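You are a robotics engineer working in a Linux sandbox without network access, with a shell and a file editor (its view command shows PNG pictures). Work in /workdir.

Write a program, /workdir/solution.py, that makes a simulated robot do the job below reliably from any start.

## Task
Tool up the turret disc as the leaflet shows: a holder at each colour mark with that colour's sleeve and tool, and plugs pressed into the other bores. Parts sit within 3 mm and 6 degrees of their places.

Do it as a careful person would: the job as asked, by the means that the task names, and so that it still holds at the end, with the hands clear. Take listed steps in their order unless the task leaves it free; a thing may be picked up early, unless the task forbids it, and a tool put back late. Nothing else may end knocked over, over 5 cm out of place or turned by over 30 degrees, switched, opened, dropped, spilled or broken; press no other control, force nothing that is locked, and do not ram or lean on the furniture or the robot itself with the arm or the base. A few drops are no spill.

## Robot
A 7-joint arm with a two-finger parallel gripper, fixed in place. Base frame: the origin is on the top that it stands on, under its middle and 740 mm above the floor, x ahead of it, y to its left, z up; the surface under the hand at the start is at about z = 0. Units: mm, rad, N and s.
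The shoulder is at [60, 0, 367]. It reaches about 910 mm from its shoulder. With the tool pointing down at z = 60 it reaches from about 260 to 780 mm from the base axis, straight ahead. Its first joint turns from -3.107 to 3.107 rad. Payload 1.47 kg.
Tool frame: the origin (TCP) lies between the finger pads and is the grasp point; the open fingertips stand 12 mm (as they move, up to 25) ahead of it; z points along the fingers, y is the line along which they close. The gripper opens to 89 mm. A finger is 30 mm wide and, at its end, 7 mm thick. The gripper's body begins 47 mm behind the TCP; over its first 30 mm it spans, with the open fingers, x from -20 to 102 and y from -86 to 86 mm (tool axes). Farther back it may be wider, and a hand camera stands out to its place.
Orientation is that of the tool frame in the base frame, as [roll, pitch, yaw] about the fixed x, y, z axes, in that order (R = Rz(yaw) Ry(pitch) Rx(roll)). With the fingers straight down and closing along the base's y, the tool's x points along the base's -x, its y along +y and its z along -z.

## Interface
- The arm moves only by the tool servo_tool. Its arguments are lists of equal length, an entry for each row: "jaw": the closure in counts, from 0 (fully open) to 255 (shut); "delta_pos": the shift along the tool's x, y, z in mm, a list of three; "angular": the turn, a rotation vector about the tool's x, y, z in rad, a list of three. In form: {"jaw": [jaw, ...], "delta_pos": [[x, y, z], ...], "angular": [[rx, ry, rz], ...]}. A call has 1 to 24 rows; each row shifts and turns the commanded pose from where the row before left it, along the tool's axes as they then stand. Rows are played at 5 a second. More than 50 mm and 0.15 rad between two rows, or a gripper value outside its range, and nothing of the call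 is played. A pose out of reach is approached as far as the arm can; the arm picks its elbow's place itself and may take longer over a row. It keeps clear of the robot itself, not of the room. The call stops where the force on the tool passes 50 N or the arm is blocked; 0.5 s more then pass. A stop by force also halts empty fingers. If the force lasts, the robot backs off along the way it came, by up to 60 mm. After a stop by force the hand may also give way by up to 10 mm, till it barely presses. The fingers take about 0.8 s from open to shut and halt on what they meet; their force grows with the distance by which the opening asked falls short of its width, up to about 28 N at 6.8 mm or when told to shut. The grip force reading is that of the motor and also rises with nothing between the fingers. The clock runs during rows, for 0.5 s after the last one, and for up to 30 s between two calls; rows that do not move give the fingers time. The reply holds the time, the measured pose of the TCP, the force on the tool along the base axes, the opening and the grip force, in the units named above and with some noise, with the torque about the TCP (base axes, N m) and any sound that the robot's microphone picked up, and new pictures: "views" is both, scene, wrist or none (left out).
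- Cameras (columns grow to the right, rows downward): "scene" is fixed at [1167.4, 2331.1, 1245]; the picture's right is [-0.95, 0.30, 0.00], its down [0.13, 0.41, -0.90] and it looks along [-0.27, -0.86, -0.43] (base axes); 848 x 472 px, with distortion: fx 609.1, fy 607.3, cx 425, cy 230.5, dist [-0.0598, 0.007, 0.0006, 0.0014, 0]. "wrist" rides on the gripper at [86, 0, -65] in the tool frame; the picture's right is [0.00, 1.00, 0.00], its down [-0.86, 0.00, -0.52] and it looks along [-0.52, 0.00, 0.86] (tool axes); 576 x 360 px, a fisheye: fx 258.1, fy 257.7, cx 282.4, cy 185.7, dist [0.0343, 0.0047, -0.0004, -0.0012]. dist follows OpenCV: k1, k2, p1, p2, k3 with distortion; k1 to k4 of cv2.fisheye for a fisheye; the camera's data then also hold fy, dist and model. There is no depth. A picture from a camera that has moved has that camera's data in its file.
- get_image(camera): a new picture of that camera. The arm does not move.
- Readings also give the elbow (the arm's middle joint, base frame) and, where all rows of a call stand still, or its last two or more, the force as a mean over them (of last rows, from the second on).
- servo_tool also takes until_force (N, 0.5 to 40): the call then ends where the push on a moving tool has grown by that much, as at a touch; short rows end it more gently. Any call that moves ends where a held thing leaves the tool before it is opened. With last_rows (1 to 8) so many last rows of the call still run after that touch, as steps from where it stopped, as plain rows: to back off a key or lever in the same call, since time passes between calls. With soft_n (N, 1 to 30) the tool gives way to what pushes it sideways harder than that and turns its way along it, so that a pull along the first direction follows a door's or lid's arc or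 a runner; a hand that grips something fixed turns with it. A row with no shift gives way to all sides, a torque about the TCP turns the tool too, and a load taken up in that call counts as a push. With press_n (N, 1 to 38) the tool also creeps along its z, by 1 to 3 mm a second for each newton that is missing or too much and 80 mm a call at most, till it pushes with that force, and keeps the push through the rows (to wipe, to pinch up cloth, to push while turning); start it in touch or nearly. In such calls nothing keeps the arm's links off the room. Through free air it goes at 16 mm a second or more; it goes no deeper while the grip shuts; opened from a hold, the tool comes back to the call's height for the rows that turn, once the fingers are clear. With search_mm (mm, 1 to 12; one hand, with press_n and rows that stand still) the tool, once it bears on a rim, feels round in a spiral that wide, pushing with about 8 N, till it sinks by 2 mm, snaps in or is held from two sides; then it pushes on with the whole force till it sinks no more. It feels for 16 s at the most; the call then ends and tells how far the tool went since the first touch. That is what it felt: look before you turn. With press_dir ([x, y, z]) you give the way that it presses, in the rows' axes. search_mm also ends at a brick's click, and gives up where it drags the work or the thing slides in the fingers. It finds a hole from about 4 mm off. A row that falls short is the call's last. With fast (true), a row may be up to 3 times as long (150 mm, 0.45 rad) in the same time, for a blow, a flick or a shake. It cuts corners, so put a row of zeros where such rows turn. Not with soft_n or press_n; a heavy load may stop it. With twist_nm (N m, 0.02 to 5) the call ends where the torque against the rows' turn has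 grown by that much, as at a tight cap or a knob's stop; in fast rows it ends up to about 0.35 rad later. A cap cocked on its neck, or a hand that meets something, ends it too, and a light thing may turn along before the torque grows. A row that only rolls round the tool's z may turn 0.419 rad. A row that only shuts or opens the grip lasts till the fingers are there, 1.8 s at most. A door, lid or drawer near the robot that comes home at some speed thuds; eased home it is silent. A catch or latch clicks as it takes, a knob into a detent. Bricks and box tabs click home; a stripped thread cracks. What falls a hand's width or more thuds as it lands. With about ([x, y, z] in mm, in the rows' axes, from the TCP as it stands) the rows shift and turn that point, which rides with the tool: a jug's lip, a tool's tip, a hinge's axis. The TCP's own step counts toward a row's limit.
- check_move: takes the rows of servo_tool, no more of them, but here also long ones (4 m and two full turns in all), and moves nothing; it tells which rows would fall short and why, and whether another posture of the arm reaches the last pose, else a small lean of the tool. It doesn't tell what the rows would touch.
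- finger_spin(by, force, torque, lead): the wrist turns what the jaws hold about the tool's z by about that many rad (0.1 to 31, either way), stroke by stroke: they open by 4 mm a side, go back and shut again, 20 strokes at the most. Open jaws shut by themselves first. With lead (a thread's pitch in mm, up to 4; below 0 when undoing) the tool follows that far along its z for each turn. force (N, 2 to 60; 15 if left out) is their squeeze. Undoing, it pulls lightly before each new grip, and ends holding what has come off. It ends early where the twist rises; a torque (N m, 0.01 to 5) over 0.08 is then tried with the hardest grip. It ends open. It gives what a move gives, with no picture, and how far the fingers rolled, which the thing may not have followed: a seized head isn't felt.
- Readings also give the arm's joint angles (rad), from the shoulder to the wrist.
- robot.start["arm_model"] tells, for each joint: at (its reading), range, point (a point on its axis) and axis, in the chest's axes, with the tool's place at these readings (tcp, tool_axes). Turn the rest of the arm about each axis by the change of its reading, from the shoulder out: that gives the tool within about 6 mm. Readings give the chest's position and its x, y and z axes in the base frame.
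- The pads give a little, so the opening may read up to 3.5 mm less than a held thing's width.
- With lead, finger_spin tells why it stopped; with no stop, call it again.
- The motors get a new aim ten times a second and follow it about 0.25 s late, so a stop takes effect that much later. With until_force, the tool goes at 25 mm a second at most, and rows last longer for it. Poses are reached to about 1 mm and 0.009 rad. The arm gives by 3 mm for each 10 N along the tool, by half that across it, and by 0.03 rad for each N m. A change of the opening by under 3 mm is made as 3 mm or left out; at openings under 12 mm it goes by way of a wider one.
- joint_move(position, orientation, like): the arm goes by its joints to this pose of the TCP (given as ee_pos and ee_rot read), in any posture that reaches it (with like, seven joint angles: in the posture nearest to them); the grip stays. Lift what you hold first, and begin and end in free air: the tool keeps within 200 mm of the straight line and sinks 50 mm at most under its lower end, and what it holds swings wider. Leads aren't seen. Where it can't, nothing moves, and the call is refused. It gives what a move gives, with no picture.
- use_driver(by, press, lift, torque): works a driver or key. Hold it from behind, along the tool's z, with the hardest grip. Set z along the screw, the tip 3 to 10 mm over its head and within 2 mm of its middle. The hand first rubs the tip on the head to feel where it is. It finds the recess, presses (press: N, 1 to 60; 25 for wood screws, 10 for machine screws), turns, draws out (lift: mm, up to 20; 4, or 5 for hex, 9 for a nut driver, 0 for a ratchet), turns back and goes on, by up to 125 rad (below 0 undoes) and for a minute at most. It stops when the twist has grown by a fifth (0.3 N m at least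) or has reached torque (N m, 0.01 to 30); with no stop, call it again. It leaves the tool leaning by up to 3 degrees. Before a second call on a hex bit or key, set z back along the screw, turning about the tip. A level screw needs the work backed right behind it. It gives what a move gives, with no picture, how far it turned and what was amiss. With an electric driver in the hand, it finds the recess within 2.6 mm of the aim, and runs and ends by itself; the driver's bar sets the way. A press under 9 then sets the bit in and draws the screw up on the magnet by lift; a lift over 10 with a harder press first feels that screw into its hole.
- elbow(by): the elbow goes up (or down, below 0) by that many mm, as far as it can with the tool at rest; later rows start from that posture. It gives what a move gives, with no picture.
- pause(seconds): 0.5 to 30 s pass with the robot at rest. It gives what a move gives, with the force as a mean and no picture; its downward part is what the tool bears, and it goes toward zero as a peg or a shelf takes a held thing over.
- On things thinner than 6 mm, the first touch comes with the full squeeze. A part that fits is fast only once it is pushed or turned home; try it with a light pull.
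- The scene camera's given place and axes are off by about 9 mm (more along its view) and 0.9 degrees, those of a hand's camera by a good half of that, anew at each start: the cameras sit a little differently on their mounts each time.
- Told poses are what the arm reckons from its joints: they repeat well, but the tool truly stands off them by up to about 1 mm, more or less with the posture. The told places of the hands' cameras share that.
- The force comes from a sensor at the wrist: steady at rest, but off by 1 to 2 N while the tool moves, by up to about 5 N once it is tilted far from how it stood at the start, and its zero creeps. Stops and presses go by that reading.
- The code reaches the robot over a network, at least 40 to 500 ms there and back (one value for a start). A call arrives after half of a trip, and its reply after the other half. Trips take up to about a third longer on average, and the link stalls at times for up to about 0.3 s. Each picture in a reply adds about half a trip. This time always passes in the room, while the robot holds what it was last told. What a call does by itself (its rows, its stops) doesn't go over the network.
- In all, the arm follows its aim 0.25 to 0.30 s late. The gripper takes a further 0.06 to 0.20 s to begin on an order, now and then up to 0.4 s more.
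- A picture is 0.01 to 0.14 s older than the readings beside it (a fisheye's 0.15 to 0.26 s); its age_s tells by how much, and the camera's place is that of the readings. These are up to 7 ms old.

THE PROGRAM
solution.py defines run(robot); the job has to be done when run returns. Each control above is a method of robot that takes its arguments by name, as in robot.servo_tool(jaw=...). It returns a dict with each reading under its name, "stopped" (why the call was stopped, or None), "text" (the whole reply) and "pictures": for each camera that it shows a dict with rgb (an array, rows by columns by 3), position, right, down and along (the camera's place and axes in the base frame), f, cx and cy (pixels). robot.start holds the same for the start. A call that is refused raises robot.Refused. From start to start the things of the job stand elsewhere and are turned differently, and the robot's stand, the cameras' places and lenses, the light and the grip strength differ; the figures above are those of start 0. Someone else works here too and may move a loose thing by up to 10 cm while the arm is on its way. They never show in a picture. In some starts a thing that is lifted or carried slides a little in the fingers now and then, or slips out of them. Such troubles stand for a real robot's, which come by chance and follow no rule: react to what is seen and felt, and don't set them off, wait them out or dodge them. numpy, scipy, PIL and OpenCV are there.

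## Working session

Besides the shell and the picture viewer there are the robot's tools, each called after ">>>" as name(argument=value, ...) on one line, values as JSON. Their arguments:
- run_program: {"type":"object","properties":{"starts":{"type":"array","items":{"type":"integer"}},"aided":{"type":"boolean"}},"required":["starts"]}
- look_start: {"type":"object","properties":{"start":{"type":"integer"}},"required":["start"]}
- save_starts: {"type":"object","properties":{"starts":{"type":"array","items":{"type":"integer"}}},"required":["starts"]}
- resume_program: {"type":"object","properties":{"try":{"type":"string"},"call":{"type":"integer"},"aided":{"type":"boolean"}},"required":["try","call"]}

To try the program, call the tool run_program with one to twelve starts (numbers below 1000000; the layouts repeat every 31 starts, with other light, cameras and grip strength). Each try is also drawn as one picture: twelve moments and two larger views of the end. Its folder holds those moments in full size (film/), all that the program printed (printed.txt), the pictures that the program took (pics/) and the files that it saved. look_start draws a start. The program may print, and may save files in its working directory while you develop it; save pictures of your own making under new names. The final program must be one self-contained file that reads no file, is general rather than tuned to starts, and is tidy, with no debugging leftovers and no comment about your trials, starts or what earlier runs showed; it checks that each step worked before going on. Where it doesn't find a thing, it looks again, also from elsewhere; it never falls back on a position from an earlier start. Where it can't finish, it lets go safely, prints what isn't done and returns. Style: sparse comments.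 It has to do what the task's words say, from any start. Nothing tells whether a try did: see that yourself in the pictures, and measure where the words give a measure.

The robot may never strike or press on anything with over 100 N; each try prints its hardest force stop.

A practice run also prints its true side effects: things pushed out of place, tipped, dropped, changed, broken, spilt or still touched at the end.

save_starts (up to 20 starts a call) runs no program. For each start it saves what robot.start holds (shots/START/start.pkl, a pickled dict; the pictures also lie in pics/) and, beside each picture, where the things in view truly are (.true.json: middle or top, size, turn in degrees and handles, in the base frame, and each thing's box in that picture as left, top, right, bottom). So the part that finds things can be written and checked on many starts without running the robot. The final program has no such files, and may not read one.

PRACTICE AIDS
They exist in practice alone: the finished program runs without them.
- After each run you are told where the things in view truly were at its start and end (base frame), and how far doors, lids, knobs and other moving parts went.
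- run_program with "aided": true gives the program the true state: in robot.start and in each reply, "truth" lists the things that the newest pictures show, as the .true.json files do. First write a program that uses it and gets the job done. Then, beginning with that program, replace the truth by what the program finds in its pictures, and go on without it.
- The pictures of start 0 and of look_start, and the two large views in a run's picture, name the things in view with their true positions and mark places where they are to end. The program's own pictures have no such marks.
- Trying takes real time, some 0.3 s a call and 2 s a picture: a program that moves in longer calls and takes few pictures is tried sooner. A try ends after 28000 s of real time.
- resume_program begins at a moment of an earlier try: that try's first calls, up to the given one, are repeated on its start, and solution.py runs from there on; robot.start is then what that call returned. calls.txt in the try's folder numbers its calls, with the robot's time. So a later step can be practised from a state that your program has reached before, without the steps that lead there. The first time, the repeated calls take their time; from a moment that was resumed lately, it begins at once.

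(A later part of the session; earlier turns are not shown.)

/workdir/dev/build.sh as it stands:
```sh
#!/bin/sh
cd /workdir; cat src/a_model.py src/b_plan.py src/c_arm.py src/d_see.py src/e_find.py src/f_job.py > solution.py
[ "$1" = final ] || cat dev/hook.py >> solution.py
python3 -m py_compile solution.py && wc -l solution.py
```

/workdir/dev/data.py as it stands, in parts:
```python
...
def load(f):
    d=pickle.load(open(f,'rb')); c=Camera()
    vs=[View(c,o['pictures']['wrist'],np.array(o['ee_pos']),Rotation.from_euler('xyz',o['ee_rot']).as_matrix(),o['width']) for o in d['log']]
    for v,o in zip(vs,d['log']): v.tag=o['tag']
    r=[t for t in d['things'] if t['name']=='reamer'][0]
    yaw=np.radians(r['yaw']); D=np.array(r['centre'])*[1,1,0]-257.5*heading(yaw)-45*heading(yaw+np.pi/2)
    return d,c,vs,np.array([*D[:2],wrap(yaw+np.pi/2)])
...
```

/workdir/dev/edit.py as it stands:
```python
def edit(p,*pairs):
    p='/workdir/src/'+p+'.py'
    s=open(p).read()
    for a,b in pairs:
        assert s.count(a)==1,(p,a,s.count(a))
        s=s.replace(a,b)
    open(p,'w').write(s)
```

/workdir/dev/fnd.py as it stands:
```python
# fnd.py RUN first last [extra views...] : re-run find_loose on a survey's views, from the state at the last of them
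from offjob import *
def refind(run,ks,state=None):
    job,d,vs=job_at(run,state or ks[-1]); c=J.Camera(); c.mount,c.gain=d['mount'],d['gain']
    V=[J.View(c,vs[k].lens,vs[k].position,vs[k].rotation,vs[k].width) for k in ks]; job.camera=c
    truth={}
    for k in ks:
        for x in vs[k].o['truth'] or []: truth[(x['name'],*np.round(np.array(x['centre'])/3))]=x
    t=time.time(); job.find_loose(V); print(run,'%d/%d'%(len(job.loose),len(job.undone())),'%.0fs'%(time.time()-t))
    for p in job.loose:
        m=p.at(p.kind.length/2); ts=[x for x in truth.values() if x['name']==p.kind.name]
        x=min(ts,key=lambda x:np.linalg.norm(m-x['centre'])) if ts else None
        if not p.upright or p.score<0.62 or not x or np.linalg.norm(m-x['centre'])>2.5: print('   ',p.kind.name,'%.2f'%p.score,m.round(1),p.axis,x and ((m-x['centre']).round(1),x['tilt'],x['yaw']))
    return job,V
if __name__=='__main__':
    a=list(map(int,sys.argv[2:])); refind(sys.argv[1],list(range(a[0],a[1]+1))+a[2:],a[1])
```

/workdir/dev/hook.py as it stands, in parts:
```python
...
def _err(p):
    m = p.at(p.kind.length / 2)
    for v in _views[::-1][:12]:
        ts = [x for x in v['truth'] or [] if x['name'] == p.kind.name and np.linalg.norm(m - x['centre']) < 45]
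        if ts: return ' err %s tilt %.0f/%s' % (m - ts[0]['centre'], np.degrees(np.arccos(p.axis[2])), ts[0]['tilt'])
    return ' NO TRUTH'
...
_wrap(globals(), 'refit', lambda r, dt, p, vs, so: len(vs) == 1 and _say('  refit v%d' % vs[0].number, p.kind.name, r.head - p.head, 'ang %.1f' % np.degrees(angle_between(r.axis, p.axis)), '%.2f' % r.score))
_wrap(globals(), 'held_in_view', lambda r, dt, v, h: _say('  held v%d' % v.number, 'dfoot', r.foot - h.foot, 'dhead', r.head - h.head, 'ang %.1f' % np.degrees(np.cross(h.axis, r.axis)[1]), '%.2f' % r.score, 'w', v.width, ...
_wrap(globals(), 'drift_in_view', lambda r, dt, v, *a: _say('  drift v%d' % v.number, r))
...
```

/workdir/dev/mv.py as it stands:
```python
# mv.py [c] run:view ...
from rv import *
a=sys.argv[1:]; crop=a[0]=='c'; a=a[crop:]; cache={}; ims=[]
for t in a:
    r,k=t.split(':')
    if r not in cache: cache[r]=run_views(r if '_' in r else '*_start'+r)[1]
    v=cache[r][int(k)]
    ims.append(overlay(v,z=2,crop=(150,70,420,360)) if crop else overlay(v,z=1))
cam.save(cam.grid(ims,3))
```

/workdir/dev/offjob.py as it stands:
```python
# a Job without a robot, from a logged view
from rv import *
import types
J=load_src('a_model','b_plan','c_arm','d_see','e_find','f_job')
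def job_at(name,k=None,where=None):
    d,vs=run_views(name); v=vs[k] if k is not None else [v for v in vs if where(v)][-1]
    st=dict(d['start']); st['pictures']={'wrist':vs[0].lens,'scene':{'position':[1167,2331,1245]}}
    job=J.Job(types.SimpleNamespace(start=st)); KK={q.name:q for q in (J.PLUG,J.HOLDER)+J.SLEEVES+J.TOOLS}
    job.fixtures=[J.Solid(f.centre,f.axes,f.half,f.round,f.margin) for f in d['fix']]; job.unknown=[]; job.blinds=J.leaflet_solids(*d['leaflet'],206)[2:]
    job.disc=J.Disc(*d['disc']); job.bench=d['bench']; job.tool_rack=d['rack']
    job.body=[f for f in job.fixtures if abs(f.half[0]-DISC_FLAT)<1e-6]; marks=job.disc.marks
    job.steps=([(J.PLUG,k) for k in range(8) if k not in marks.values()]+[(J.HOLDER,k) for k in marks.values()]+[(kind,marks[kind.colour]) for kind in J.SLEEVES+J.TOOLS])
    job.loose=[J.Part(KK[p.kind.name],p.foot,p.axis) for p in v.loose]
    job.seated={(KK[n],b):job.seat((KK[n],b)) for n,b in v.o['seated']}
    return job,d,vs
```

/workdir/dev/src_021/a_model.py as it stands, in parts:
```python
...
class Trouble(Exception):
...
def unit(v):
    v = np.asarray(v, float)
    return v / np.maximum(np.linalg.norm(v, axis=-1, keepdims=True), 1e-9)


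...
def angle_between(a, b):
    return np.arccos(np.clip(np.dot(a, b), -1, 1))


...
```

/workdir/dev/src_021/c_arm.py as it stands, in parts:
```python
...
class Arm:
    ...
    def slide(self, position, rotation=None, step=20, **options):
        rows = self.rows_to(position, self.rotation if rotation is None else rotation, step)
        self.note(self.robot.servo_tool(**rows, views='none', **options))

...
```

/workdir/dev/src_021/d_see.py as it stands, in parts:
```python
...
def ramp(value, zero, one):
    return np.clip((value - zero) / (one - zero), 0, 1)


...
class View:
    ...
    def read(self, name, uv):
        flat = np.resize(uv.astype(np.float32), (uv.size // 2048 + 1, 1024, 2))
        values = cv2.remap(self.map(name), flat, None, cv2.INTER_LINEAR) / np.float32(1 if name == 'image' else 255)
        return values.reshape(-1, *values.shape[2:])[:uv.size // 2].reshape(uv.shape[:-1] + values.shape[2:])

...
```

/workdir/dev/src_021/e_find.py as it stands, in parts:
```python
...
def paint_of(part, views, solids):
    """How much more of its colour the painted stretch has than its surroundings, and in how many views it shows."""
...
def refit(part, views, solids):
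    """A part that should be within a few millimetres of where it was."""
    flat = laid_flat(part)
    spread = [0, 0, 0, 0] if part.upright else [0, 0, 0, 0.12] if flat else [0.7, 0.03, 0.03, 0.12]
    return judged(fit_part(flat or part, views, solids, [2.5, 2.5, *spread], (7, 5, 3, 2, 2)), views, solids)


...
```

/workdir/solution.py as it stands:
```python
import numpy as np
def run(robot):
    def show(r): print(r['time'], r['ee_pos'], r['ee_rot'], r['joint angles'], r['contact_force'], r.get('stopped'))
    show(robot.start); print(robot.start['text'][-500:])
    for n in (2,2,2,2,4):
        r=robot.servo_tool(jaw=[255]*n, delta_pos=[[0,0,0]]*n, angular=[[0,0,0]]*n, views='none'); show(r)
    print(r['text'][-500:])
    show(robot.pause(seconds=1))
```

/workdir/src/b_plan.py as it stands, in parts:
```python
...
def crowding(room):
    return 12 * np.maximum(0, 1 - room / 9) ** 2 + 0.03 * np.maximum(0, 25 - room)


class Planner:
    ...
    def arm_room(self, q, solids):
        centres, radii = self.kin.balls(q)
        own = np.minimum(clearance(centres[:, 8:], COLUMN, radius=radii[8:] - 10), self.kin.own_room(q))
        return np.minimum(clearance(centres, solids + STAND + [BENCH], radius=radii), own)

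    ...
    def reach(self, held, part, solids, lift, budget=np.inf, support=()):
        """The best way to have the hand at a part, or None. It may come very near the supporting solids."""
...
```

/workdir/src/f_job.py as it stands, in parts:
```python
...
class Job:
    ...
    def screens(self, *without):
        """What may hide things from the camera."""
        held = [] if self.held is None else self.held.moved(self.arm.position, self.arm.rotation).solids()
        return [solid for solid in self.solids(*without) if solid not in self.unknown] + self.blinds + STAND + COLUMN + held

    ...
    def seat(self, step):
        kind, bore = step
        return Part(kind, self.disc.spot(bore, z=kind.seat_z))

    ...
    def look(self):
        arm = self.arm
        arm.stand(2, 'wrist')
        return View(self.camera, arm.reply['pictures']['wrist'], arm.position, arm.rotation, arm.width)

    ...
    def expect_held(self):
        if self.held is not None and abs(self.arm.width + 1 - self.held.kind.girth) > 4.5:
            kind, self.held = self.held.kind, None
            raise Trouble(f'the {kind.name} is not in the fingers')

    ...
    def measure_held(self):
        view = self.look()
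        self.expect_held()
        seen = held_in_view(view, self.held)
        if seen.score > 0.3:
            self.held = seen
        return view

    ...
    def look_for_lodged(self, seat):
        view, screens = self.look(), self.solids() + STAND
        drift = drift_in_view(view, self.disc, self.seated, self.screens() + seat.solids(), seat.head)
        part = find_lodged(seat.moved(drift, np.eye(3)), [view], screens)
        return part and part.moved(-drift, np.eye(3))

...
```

```bash
cd /workdir/runs; for r in 186 189 205; do grep -B6 -A12 "fit the .* not in its place" 021_start$r/log.txt | grep -v "refused\|swing\|drift\|  held\|^  *pick y\|^  *put " | cut -c1-130; echo; done | head -60
```

```text
1093 2497.2   inserted foot [-0.4  0.5 -1.8] F [-1.1 -0.4  4.3]
1096 2504.5   seen proud None v287 None
1096 2504.5   !! fit the core drill is not in its place
1096 2504.5 SURVEY
1143 2588.6 review 11
1143 2588.6 loose 45s 4/4 views 14 v301 
        twist drill f[402.3 206.    8. ] a[0.078 0.997 0.   ] s1.04 err [0.1 1.4 0. ] tilt 90/90 
        reamer f[227.2 -83.9  26. ] a[ 0.9   -0.431  0.069] s0.83 err [0.1 0.2 0.2] tilt 86/90
1172 2668.7 loose 40s 4/4 views 24 v311 
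        twist drill f[401.9 205.5   8. ] a[0.081 0.997 0.   ] s0.95 err [-0.   0.8  0. ] tilt 90/90 
--
1196 2741.3   inserted foot [-0.2 -0.2 -1.8] F [0.8 0.  4.1]
1199 2747.8   seen proud None v317 None
1199 2747.8   !! fit the twist drill is not in its place
1199 2747.8 SURVEY
1246 2828.6 review 12
1246 2828.6 loose 18s 3/3 views 14 v331 
        twist drill f[384.1 110.7  71.4] a[-0.006 -0.002  1.   ] s0.60 err [-1.2  0.6 -1.1] tilt 0/0 
        reamer f[226.9 -84.5  24.9] a[ 0.902 -0.424  0.079] s0.85 err [-0.   0.1 -0.3] tilt 85/90
1256 2866.1 loose 22s 3/3 views 19 v336 

 831 2044.1   seen proud 35.2 v219 0.71
 831 2044.1   inserted foot [ 1.1 -0.2 17.9] F [ 0.3 -0.8 -0.6]
 832 2046.3     stop:  ['heard: thud'] [ 349.1 -144.1  230.8] F [ 0.1 -0.8 -0.4] w 29.9
 834 2050.7   seen proud None v220 None
 834 2050.7   !! fit the twist drill is not in its place
 834 2050.7 SURVEY
 871 2119.8 review 12
 871 2119.8 loose 65s 3/3 views 15 v235 
        twist drill f[330.1  36.2   8. ] a[-0.449 -0.893  0.   ] s1.01 err [0.1 0.3 0. ] tilt 90/90 
        spot drill f[ 222.7 -272.2    5. ] a[-0.074  0.997  0.   ] s0.77 err [2.4 0.2 0. ] tilt 90/90
 902 2212.4 loose 85s 3/3 views 25 v245 
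        twist drill f[330.8  36.4   8. ] a[-0.449 -0.893  0.   ] s0.89 err [0.8 0.6 0. ] tilt 90/90 
        spot drill f[ 224.  -272.2    5. ] a[-0.109  0.994  0.   ] s0.69 err [2.2 0.  0. ] tilt 90/90
 902 2212.4 == STEP twist drill 4
 902 2212.4 pick  twist drill f[330.8  36.4   8. ] a[-0.449 -0.893  0.   ] s0.89 

 765 1617.3     stop: stopped in row 19: the force on the tool changed by as much as was asked; the commanded pose now lies on the
 765 1617.3   inserted foot [ 1.1 -0.7 -1.2] F [-0.6 -0.6 -0.3]
 768 1622.7   seen proud None v211 None
 768 1622.7   !! fit the twist drill is not in its place
 768 1622.7 SURVEY
 807 1684.9 review 12
 807 1684.9 loose 39s 3/3 views 15 v226 
        twist drill f[ 250.2 -193.7   72.5] a[0.002 0.    1.   ] s0.60 err [-0.7  0.4 -0. ] tilt 0/0 
        reamer f[ 126.4 -312.2   30. ] a[-0.94   0.342  0.   ] s0.82 err [0.  0.3 0. ] tilt 90/90
 824 1737.8 loose 23s 3/3 views 20 v231 
        reamer f[ 126.6 -310.7   30. ] a[-0.944  0.329  0.   ] s0.82 err [-0.   1.1  0. ] tilt 90/90
 824 1737.8 == STEP reamer 2
 824 1737.8 pick  reamer f[ 126.6 -310.7   30. ] a[-0.944  0.329  0.   ] s0.82 
```

```bash
cd /workdir/runs; grep -B22 -A3 "fit the twist drill is not in its place" 021_start189/log.txt | cut -c1-220; cd ../dev; python3 mv.py 021_start189:218 021_start189:219 021_start189:220 021_start186:287 021_start186:317 021_start205:211
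```

```text
 807 1996.6   inserted foot [-0.6 -0.4  1.5] F [-0.7 -0.9 -0.3]
 810 2002.7   drift v214 [-1.6 -0.9  0.3]
 810 2002.7   seen proud -0.2 v214 0.68
 810 2002.7 fit done 132s
 810 2002.7 == STEP twist drill 4
 810 2002.7 pick  twist drill f[  38.4 -262.7    6. ] a[0. 0. 1.] s0.65 
        held twist drill f[  0.    0.  119.1] a[ 0.  0. -1.] s0.00 short 0.0 cost 0.6 
        pick yaw -95 tz [ 0.  0. -1.] w 30 lift 26 c 0.5 q [-1.7 -0.2  0.   3.  -0.   0.4  0. ] out [0. 0. 1.] away [0. 0. 1.] 
        put  yaw -25 tz [ 0.  0. -1.] w 30 lift 48 c 0.1 q [-0.5 -0.2  0.   2.7 -0.   0.6 -0. ] out [0. 0. 1.] away [0. 0. 1.]
 816 2013.7   refit v215 twist drill [-0.  -0.5  0. ] ang 0.0 0.61
 819 2019.0   refit v216 twist drill [-0.2  0.1  0. ] ang 0.0 0.60
 826 2032.5   held v217 dfoot [ 0.2 -0.4  0.7] dhead [ 0.1 -0.3  0.7] ang 0.1 0.76 w 15.9 0s
 826 2032.5   drift v217 [-0.1  0.2 -0.8]
 828 2037.2   held v218 dfoot [-5.1 -0.7 20.9] dhead [-2.5 -0.6 21. ] ang -2.8 0.81 w 15.9 0s
 828 2037.2   drift v218 [-0.   0.3 -0.6]
 830 2042.8     stop: stopped in row 14: the force on the tool changed by as much as was asked; the commanded pose now lies on the r [] [ 349.8 -143.9  230.8] F [-0.6 -0.9 -0.3] w 15.9
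 831 2044.1   drift v219 [ 0.2  0.2 -0.5]
 831 2044.1   seen proud 35.2 v219 0.71
 831 2044.1   inserted foot [ 1.1 -0.2 17.9] F [ 0.3 -0.8 -0.6]
 832 2046.3     stop:  ['heard: thud'] [ 349.1 -144.1  230.8] F [ 0.1 -0.8 -0.4] w 29.9
 834 2050.7   drift v220 [ 0.   0.3 -0.5]
 834 2050.7   seen proud None v220 None
 834 2050.7   !! fit the twist drill is not in its place
 834 2050.7 SURVEY
 871 2119.8 review 12
 871 2119.8 loose 65s 3/3 views 15 v235 
```

View /workdir/dev/v.png

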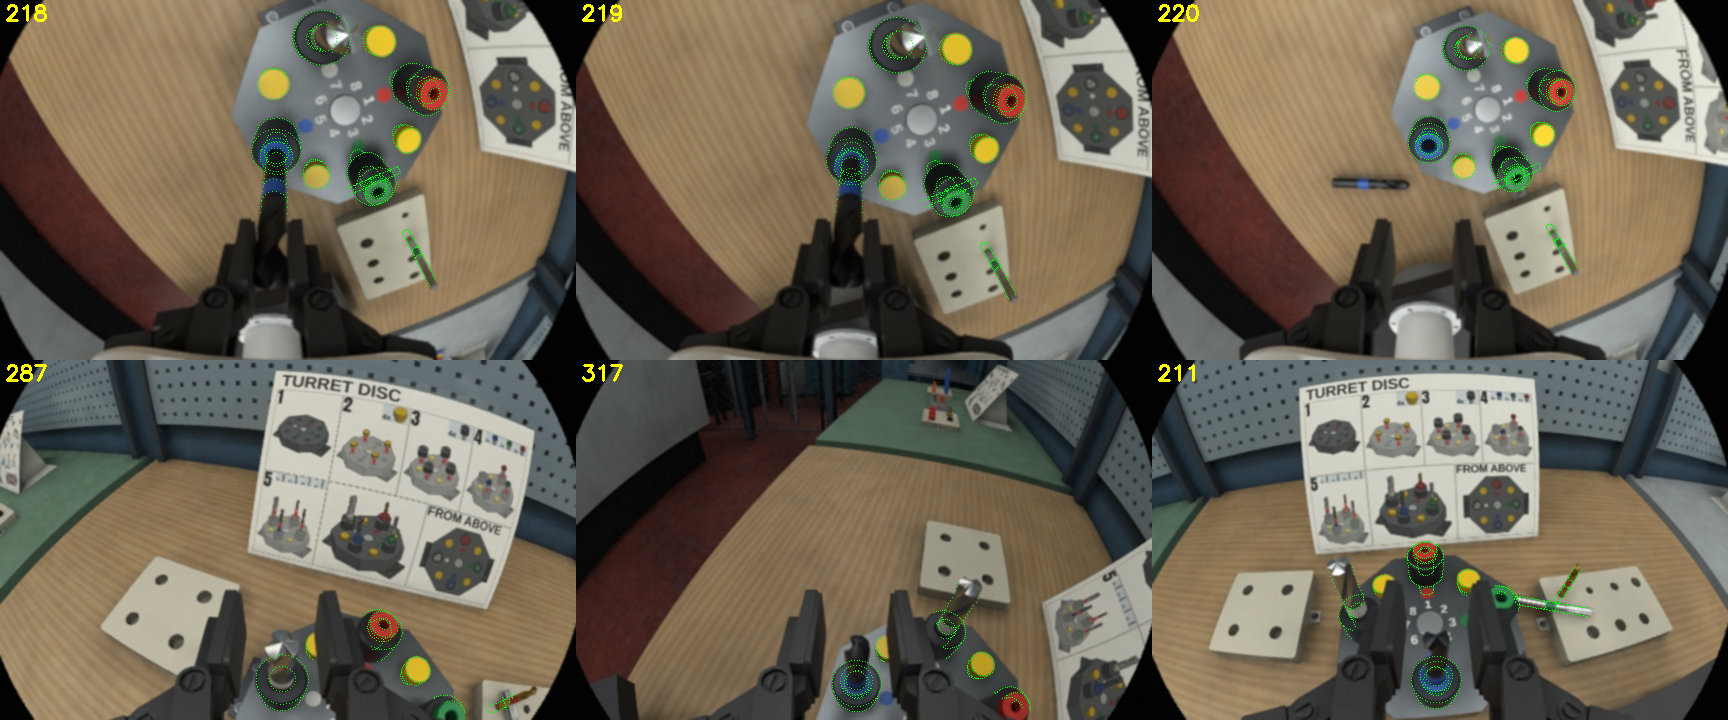

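```bash
cd /workdir/dev; cat > t3.py <<'E'
import re,glob,pickle,numpy as np,sys
from offjob import J
np.set_printoptions(suppress=True,precision=1)
KK={q.name:q for q in (J.PLUG,J.HOLDER)+J.SLEEVES+J.TOOLS}; tot=[0,0]
for f in sorted(glob.glob('../runs/01[4-9]*/log.txt')+glob.glob('../runs/02[01]*/log.txt')):
    L=open(f).read().split('\n'); d=None
    H=[(i,re.search(r'^\s*(\d+).*held v(\d+) dfoot \[(.*?)\] dhead \[(.*?)\] ang (\S+) (\S+)',l)) for i,l in enumerate(L)]
    H=[(i,m) for i,m in H if m]
    for j,(i,m) in enumerate(H):
        near=j and int(m.group(1))-int(H[j-1][1].group(1))==2 and 'drift' in L[i-1]; tot[int(bool(near))]+=1
        df=np.array(m.group(3).split(),float); dh=np.array(m.group(4).split(),float)
        if np.linalg.norm(df)>3.2:
            if d is None: d=pickle.load(open(f.replace('log.txt','views.pkl'),'rb'))
            v=d['views'][int(m.group(2))]; name,foot,axis=v['held']; L_=KK[name].length
            c0=foot+axis*L_/2; ax=J.unit(foot+axis*KK[name].middle+dh-foot-df); c1=foot+df+ax*L_/2
            ts=[(np.array(x['centre'])-v['position'])@v['rotation'] for x in v['truth'] or [] if x['name']==name]
            t=min(ts,key=lambda t:np.linalg.norm(t-c0)) if ts else None
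            e0,e1=(np.linalg.norm(t-c0),np.linalg.norm(t-c1)) if ts else (-1,-1)
            if near or e1>e0 or e1>4: print(f[8:20],'NEAR' if near else 'far ',m.group(2),name,df,m.group(5),m.group(6),'err before %.1f after %.1f'%(e0,e1))
print(tot)
E
python3 t3.py
```

```text
014_start3/l far  38 tool holder [-3.  -0.5  1.9] -0.8 0.85 err before 1.6 after 2.7
014_start3/l far  78 core drill [ 3.8 -1.5 -3.5] 0.4 0.67 err before 2.3 after 3.4
014_start5/l far  54 tool holder [-25.5   0.3  -1.8] -18.3 0.85 err before 16.2 after 10.5
014_start5/l far  113 core drill [ 2.8  0.8 -3.8] 1.4 0.66 err before 0.9 after 3.4
014_start54/ far  61 tool holder [-2.1 -0.1  2.6] -1.3 0.78 err before 1.1 after 3.4
015_start113 NEAR 34 blanking plug [-0.9 -0.6  4.2] -0.2 0.98 err before 4.4 after 0.7
015_start56/ far  38 tool holder [-2.8  0.7  2.1] -1.3 0.84 err before 1.0 after 2.6
015_start56/ far  86 reamer [-4.8  0.4  8.1] 2.4 0.93 err before 0.8 after 10.4
015_start62/ far  48 tool holder [-2.9  0.3  2.4] 0.1 0.76 err before 1.7 after 2.8
015_start64/ far  17 blanking plug [-3.2 -0.7  2. ] -1.7 0.79 err before 1.1 after 2.8
015_start64/ NEAR 19 blanking plug [ 2.9  0.2 -2. ] 1.4 0.92 err before 3.4 after 1.6
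015_start64/ NEAR 95 twist drill [ 0.2 -0.4  6.5] 5.4 0.88 err before 1.5 after 7.6
015_start78/ far  17 blanking plug [-3.3 -0.7  1.4] -1.1 0.82 err before 2.1 after 2.3
015_start83/ NEAR 36 blanking plug [0.  0.1 4.6] 0.4 0.95 err before 4.4 after 1.3
015_start85/ far  89 red sleeve [-4.4 -0.7  3.4] -1.7 0.91 err before 1.8 after 3.6
015_start85/ far  109 red sleeve [-0.3  0.2  3.8] 5.6 0.85 err before 1.5 after 5.5
015_start85/ far  121 twist drill [-5.2 -0.9 11.1] 1.2 0.89 err before 1.0 after 13.6
015_start85/ far  128 reamer [-5.3  0.3 11.6] 1.3 0.89 err before 1.0 after 13.6
018_start109 far  87 red sleeve [-1.5  0.3  4.6] -7.6 0.72 err before 1.2 after 1.9
018_start109 far  94 core drill [0.5 0.1 6.8] 0.3 0.69 err before 2.4 after 7.5
019_start136 far  23 blanking plug [-0.2  1.   4.1] -0.5 0.78 err before 2.5 after 3.2
019_start148 far  73 core drill [ 4.9  0.4 -2.6] 3.1 0.59 err before 2.4 after 3.2
020_start181 far  162 core drill [-7.  -0.5  1.5] -0.5 0.68 err before 1.5 after 5.5
020_start184 far  219 core drill [-5.3 -0.7  8.8] -8.1 0.70 err before 1.0 after 3.6
021_start189 NEAR 218 twist drill [-5.1 -0.7 20.9] -2.8 0.81 err before 1.0 after 22.1
021_start197 far  225 tool holder [-2.4 -1.6  1.9] -1.3 0.67 err before 1.8 after 2.5
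021_start201 far  173 core drill [-19.    0.1  39.3] -22.8 0.58 err before 17.4 after 4.2
021_start202 far  23 blanking plug [-3.5 -0.   1. ] -0.0 0.93 err before 0.7 after 3.1
021_start210 NEAR 96 tool holder [ 5.6  0.  -0.7] 5.9 0.63 err before 6.1 after 4.6
021_start210 far  101 tool holder [ 6.2  0.8 -0.7] 6.3 0.58 err before 6.9 after 5.4
021_start210 far  142 tool holder [ 6.8  0.7 -0.6] 6.9 0.61 err before 7.8 after 6.3
[796, 648]
```

```bash
cd /workdir/dev; python3 - <<'E'
from edit import edit
edit('a_model',('''        return 0.6 * np.abs(q[:, 2]) + 0.7 * np.abs(q[:, 4]) + 0.1 * q[:, 6] ** 2 + 2 * near_limit.sum(1) + 10 * slump
''','''        return 0.6 * np.abs(q[:, 2]) + 0.7 * np.abs(q[:, 4]) + 0.1 * q[:, 6] ** 2 + 2 * near_limit.sum(1) + 10 * slump

    def lock(self, q):
        """The cost of having shoulder and wrist straight at once, where small moves swing the joints far."""
        return 10 * np.abs(np.sin(q[:, 3])) * np.maximum(1 - np.hypot(q[:, 1], q[:, 5]) / 0.2, 0)
'''))
edit('b_plan',('''                cost += 0.5 * crowding(self.arm_room(q, solids).min())
''','''                cost += 0.5 * crowding(self.arm_room(q, solids).min()) + self.kin.lock(np.vstack([q, joints[k]])).max()
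'''))
edit('e_find',('''    paint = paint_of(part, views, solids)[0]
    coloured = 1.0 if part.kind.group == 'tool' else ramp(paint, 0.08, 0.3)
''','''    paint, count = paint_of(part, views, solids)
    coloured = 1.0 if part.kind.group == 'tool' else ramp(paint, 0.08, 0.3) * (0.5 if count < 2 < len(views) else 1)
'''),
('def find_parts(kind, count, views, solids, bench):','def find_parts(kind, count, views, solids, bench, merit):'),
('if sum(part.score > 0.65 for part in found) < count','if sum(merit(part) > 0.65 for part in found) < count'),
("    return sorted(found, key=lambda part: -part.score)[:count]\n\n\ndef find_racked","    return sorted(found, key=merit, reverse=True)[:count]\n\n\ndef find_racked"),
('def held_in_view(view, held):','def held_in_view(view, held, slides):'),
('for s in (-3, 0, 3, 6, 10, 14, 18, 23) for R in tilts]','for s in slides for R in tilts]'))
edit('f_job',
('self.body, self.blinds, self.steps, self.loose, self.seated = [], [], [], [], {}','self.body, self.blinds, self.steps, self.attempts, self.loose, self.seated = [], [], [], [], [], {}'),
('''    # ------------------------------------------------------------ looking
''','''    def attempts_at(self, part):
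        return sum(np.linalg.norm(part.head - spot) < 15 for spot in self.attempts)

    def merit(self, part):
        """The score of a found part, lowered for each attempt that was made at its place."""
        return part.score - 0.1 * self.attempts_at(part)

    # ------------------------------------------------------------ looking
'''),
('find_parts(kind, missing, views, self.screens(), self.bench)','find_parts(kind, missing, views, self.screens(), self.bench, self.merit)'),
('''            self.loose = [part for part in self.loose if part.score > (0.3 if part.upright else 0.45 if search else 0.6)]
''','''            self.loose = [part for part in self.loose if (part.score if search else self.merit(part))
                          > (0.3 if part.upright else 0.45 if search else 0.6)]
'''),
('''        """Brings the place of a loose part up to date, if the view shows it about where it was."""
''','''        """Brings the place of a loose part up to date. One that was found there thrice needs no confirming."""
'''),
('''            seen = refit(part, [view], self.screens(part))
            needed = part.kind.sure - 0.27 if self.setbacks < 2 else 0.28
            if seen.score < needed or np.linalg.norm(seen.head - part.head) > 6 or angle_between(seen.axis, part.axis) > 0.25:
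                raise Trouble(f'the {part.kind.name} is not where it was')
            part.foot, part.axis = seen.foot, seen.axis
''','''            seen, attempts = refit(part, [view], self.screens(part)), self.attempts_at(part)
            near = np.linalg.norm(seen.head - part.head) < 6 and angle_between(seen.axis, part.axis) < 0.25
            if near and seen.score > (part.kind.sure - 0.27 if attempts < 2 else 0.28):
                part.foot, part.axis = seen.foot, seen.axis
            elif attempts < 3:
                raise Trouble(f'the {part.kind.name} is not where it was')
'''),
('''        hover = reach.position + BACK_OFF * reach.out
''','''        hover = reach.position + BACK_OFF * reach.out
        self.attempts.append(part.head)
'''),
('''        arm, planned = self.arm, part.head
''','''        arm, planned = self.arm, part.head
        self.attempts.append(planned)
'''),
('''            raise Trouble(f'the {parts[0].kind.name} cannot be reached''','''            self.attempts += [part.head for part in parts]
            raise Trouble(f'the {parts[0].kind.name} cannot be reached'''),
('''    def measure_held(self):
        view = self.look()
        self.expect_held()
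        seen = held_in_view(view, self.held)
''','''    def measure_held(self, slides):
        view = self.look()
        self.expect_held()
        seen = held_in_view(view, self.held, slides)
'''),
('view = self.measure_held()','view = self.measure_held((-3, 0, 3, 6, 10, 14, 18, 23))'),
('self.aim(step, self.measure_held(), 4)','self.aim(step, self.measure_held((-3, 0, 3)), 4)'),
('''        for attempt in range(4):
            arm.slide(np.array([*arm.position[:2], level - depth''','''        enough = min(depth - 2.5, 3 if kind is PLUG else 11)
        for attempt in range(4):
            arm.slide(np.array([*arm.position[:2], level - depth'''),
('''            entered = sunk > min(depth - 2.5, 3 if kind is PLUG else 11)
            if entered or attempt == 3:
''','''            if sunk > enough or attempt == 3:
'''),
('''        in_doubt = attempt > 0 or kind is not PLUG and sunk < depth - 2.5
        if not entered or in_doubt and self.look_for_lodged(self.seat(step)) is None:
''','''        if sunk > enough and (attempt > 0 or kind is not PLUG and sunk < depth - 2.5):
            seen = self.look_for_lodged(self.seat(step))
            sunk = kind.mouth_z - seen.foot[2] + 2 if seen else 0
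        if sunk <= enough:
'''))
E
sed -i "s/lambda r, dt, v, h: _say('  held v/lambda r, dt, v, h, sl: _say('  held v/; s/np.degrees(np.arccos(p.axis\[2\]))/np.degrees(angle_between(p.axis, UP))/" hook.py; grep -n "find_parts\|held_in_view" *.py | grep -v "^sol_\|^hook" | head; cat fc.py | head -30
```

```text
inh3.py:6:  def held_in_view(view, held):
inh3.py:23:  return held_in_view
inh3.py:42:        evaluate({'old':held_in_view,'none':lambda v,h:Part(h.kind,h.foot,h.axis,1)}.get(a) or eval('make(%s)'%a),show=99 if a=='none' else 2.2)
t5.py:9:            ps=find_parts(kind,n,vs,sol,bench); sol=sol+[s for p in ps for s in p.solids()]; pp+=ps
t9.py:25:            if m: ps+=find_parts(kind,m,g,sol+solids_of(ps),d['bench'])
# fc.py i n : re-run the finder on every n-th case, from i ; or fc.py RUN:first:last ...
from fnd import *
if ':' in sys.argv[1]: C=[(a.split(':')[0],*map(int,a.split(':')[1:])) for a in sys.argv[1:]]
else: C=[c for c in pickle.load(open('cases.pkl','rb')) if c[0]>='018' and c[1]>0][int(sys.argv[1])::int(sys.argv[2])]
for run,a,b in C:
    b=min(b,a+24); print(a,b,end=' '); refind(run,list(range(a,b+1))); sys.stdout.flush()
```

```bash
cd /workdir/dev; cat fnd.py | head -30; export OMP_NUM_THREADS=1; (timeout 500 python3 fc.py 0 5 > o3.txt 2>&1 & timeout 500 python3 fc.py 021_start197:240:286 021_start197:240:259 021_start189:301:315 021_start194:258:272 > o4.txt 2>&1; wait); cut -c1-200 o4.txt; cut -c1-170 o3.txt | head -40
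```

```text
# fnd.py RUN first last [extra views...] : re-run find_loose on a survey's views, from the state at the last of them
from offjob import *
def refind(run,ks,state=None):
    job,d,vs=job_at(run,state or ks[-1]); c=J.Camera(); c.mount,c.gain=d['mount'],d['gain']
    V=[J.View(c,vs[k].lens,vs[k].position,vs[k].rotation,vs[k].width) for k in ks]; job.camera=c
    truth={}
    for k in ks:
        for x in vs[k].o['truth'] or []: truth[(x['name'],*np.round(np.array(x['centre'])/3))]=x
    t=time.time(); job.find_loose(V); print(run,'%d/%d'%(len(job.loose),len(job.undone())),'%.0fs'%(time.time()-t))
    for p in job.loose:
        m=p.at(p.kind.length/2); ts=[x for x in truth.values() if x['name']==p.kind.name]
        x=min(ts,key=lambda x:np.linalg.norm(m-x['centre'])) if ts else None
        if not p.upright or p.score<0.62 or not x or np.linalg.norm(m-x['centre'])>2.5: print('   ',p.kind.name,'%.2f'%p.score,m.round(1),p.axis,x and ((m-x['centre']).round(1),x['tilt'],x['yaw']))
    return job,V
if __name__=='__main__':
    a=list(map(int,sys.argv[2:])); refind(sys.argv[1],list(range(a[0],a[1]+1))+a[2:],a[1])
240 264 021_start197 8/8 64s
    core drill 0.55 [ 208.6 -232.6   61. ] [0. 0. 1.] (array([-0.4,  1.4,  0. ]), 0, -135.0)
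    tool holder 0.57 [470.  131.1  88. ] [-0.04  1.    0.  ] (array([-0. ,  1.1,  0. ]), 90, 3.0)
240 259 021_start197 8/8 50s
    core drill 0.61 [ 209.  -232.1   61. ] [0. 0. 1.] (array([-0. ,  1.9,  0. ]), 0, -135.0)
    tool holder 0.57 [470.  131.1  88. ] [-0.04  1.    0.  ] (array([-0. ,  1.1,  0. ]), 90, 3.0)
301 315 021_start189 1/1 19s
    spot drill 0.82 [ 218.6 -227.9    5. ] [-0.06  1.    0.  ] (array([1.6, 0.1, 0. ]), 90, 3.0)
258 272 021_start194 5/5 9s
    core drill 0.56 [-117.  -313.9   61. ] [0. 0. 1.] (array([ 1. , -0.9,  0. ]), 0, 180.0)
    blue sleeve 0.84 [ 154.1 -181.6   11.5] [0.57 0.82 0.1 ] (array([ 0.1, -0.6, -0.5]), 84, 143.0)
69 84 018_start109 5/5 18s
    core drill 0.61 [-117.4 -313.4   61. ] [0. 0. 1.] (array([ 0.6, -0.4,  0. ]), 0, 180.0)
    twist drill 0.61 [ -62.7 -312.5   68.5] [0. 0. 1.] (array([ 0.3,  0.5, -0.5]), 0, 180.0)
    red sleeve 0.72 [ 134.6 -394.5   11.5] [ 0.25 -0.96  0.1 ] (array([-0.4, -0.5, -0.5]), 84, -169.0)
67 79 018_start38 8/8 19s
    tool holder 0.77 [ 425.3 -263.5   22. ] [-0.82  0.57  0.  ] (array([1.3, 0.5, 0. ]), 90, -127.0)
42 56 019_start137 10/10 22s
    core drill 0.62 [  32.5 -312.1   61. ] [0. 0. 1.] (array([0.5, 0.9, 0. ]), 0, 180.0)
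    tool holder 0.71 [ 566.  -477.8   22. ] [-0.89  0.46  0.  ] (array([-2. , -1.8,  0. ]), 90, -115.0)
53 72 020_start166 9/9 25s
    tool holder 0.79 [690.8 244.2  46. ] [-0.6 -0.8  0. ] (array([-0.2,  0.2,  0. ]), 90, 144.0)
67 91 020_start171 12/12 31s
    blanking plug 1.01 [ 306.7 -324.    75.3] [-0.72  0.7  -0.04] (array([ 0.7,  1. , -0.7]), 92, -135.0)
    red sleeve 0.86 [ 117.4 -315.7   11.5] [ 0.29 -0.95  0.1 ] (array([ 0.4,  0.3, -0.5]), 84, -166.0)
40 59 020_start181 11/11 27s
    tool holder 0.75 [ 576.3 -429.2   22. ] [-0.51 -0.86  0.  ] (array([-0.7, -0.2,  0. ]), 90, 149.0)
112 134 020_start183 4/4 34s
    core drill 0.78 [ 334.3 -132.3   34. ] [0.59 0.81 0.  ] (array([-0.7, -1.3,  0. ]), 89, 145.0)
192 211 020_start184 5/5 11s
    blue sleeve 0.87 [510.1   1.9  11.5] [-0.99  0.03  0.1 ] (array([-0.9,  0.9, -0.5]), 84, 74.0)
```

```bash
cd /workdir; dev/build.sh; cp solution.py dev/sol_023.py
```

```text
2040 solution.py
```

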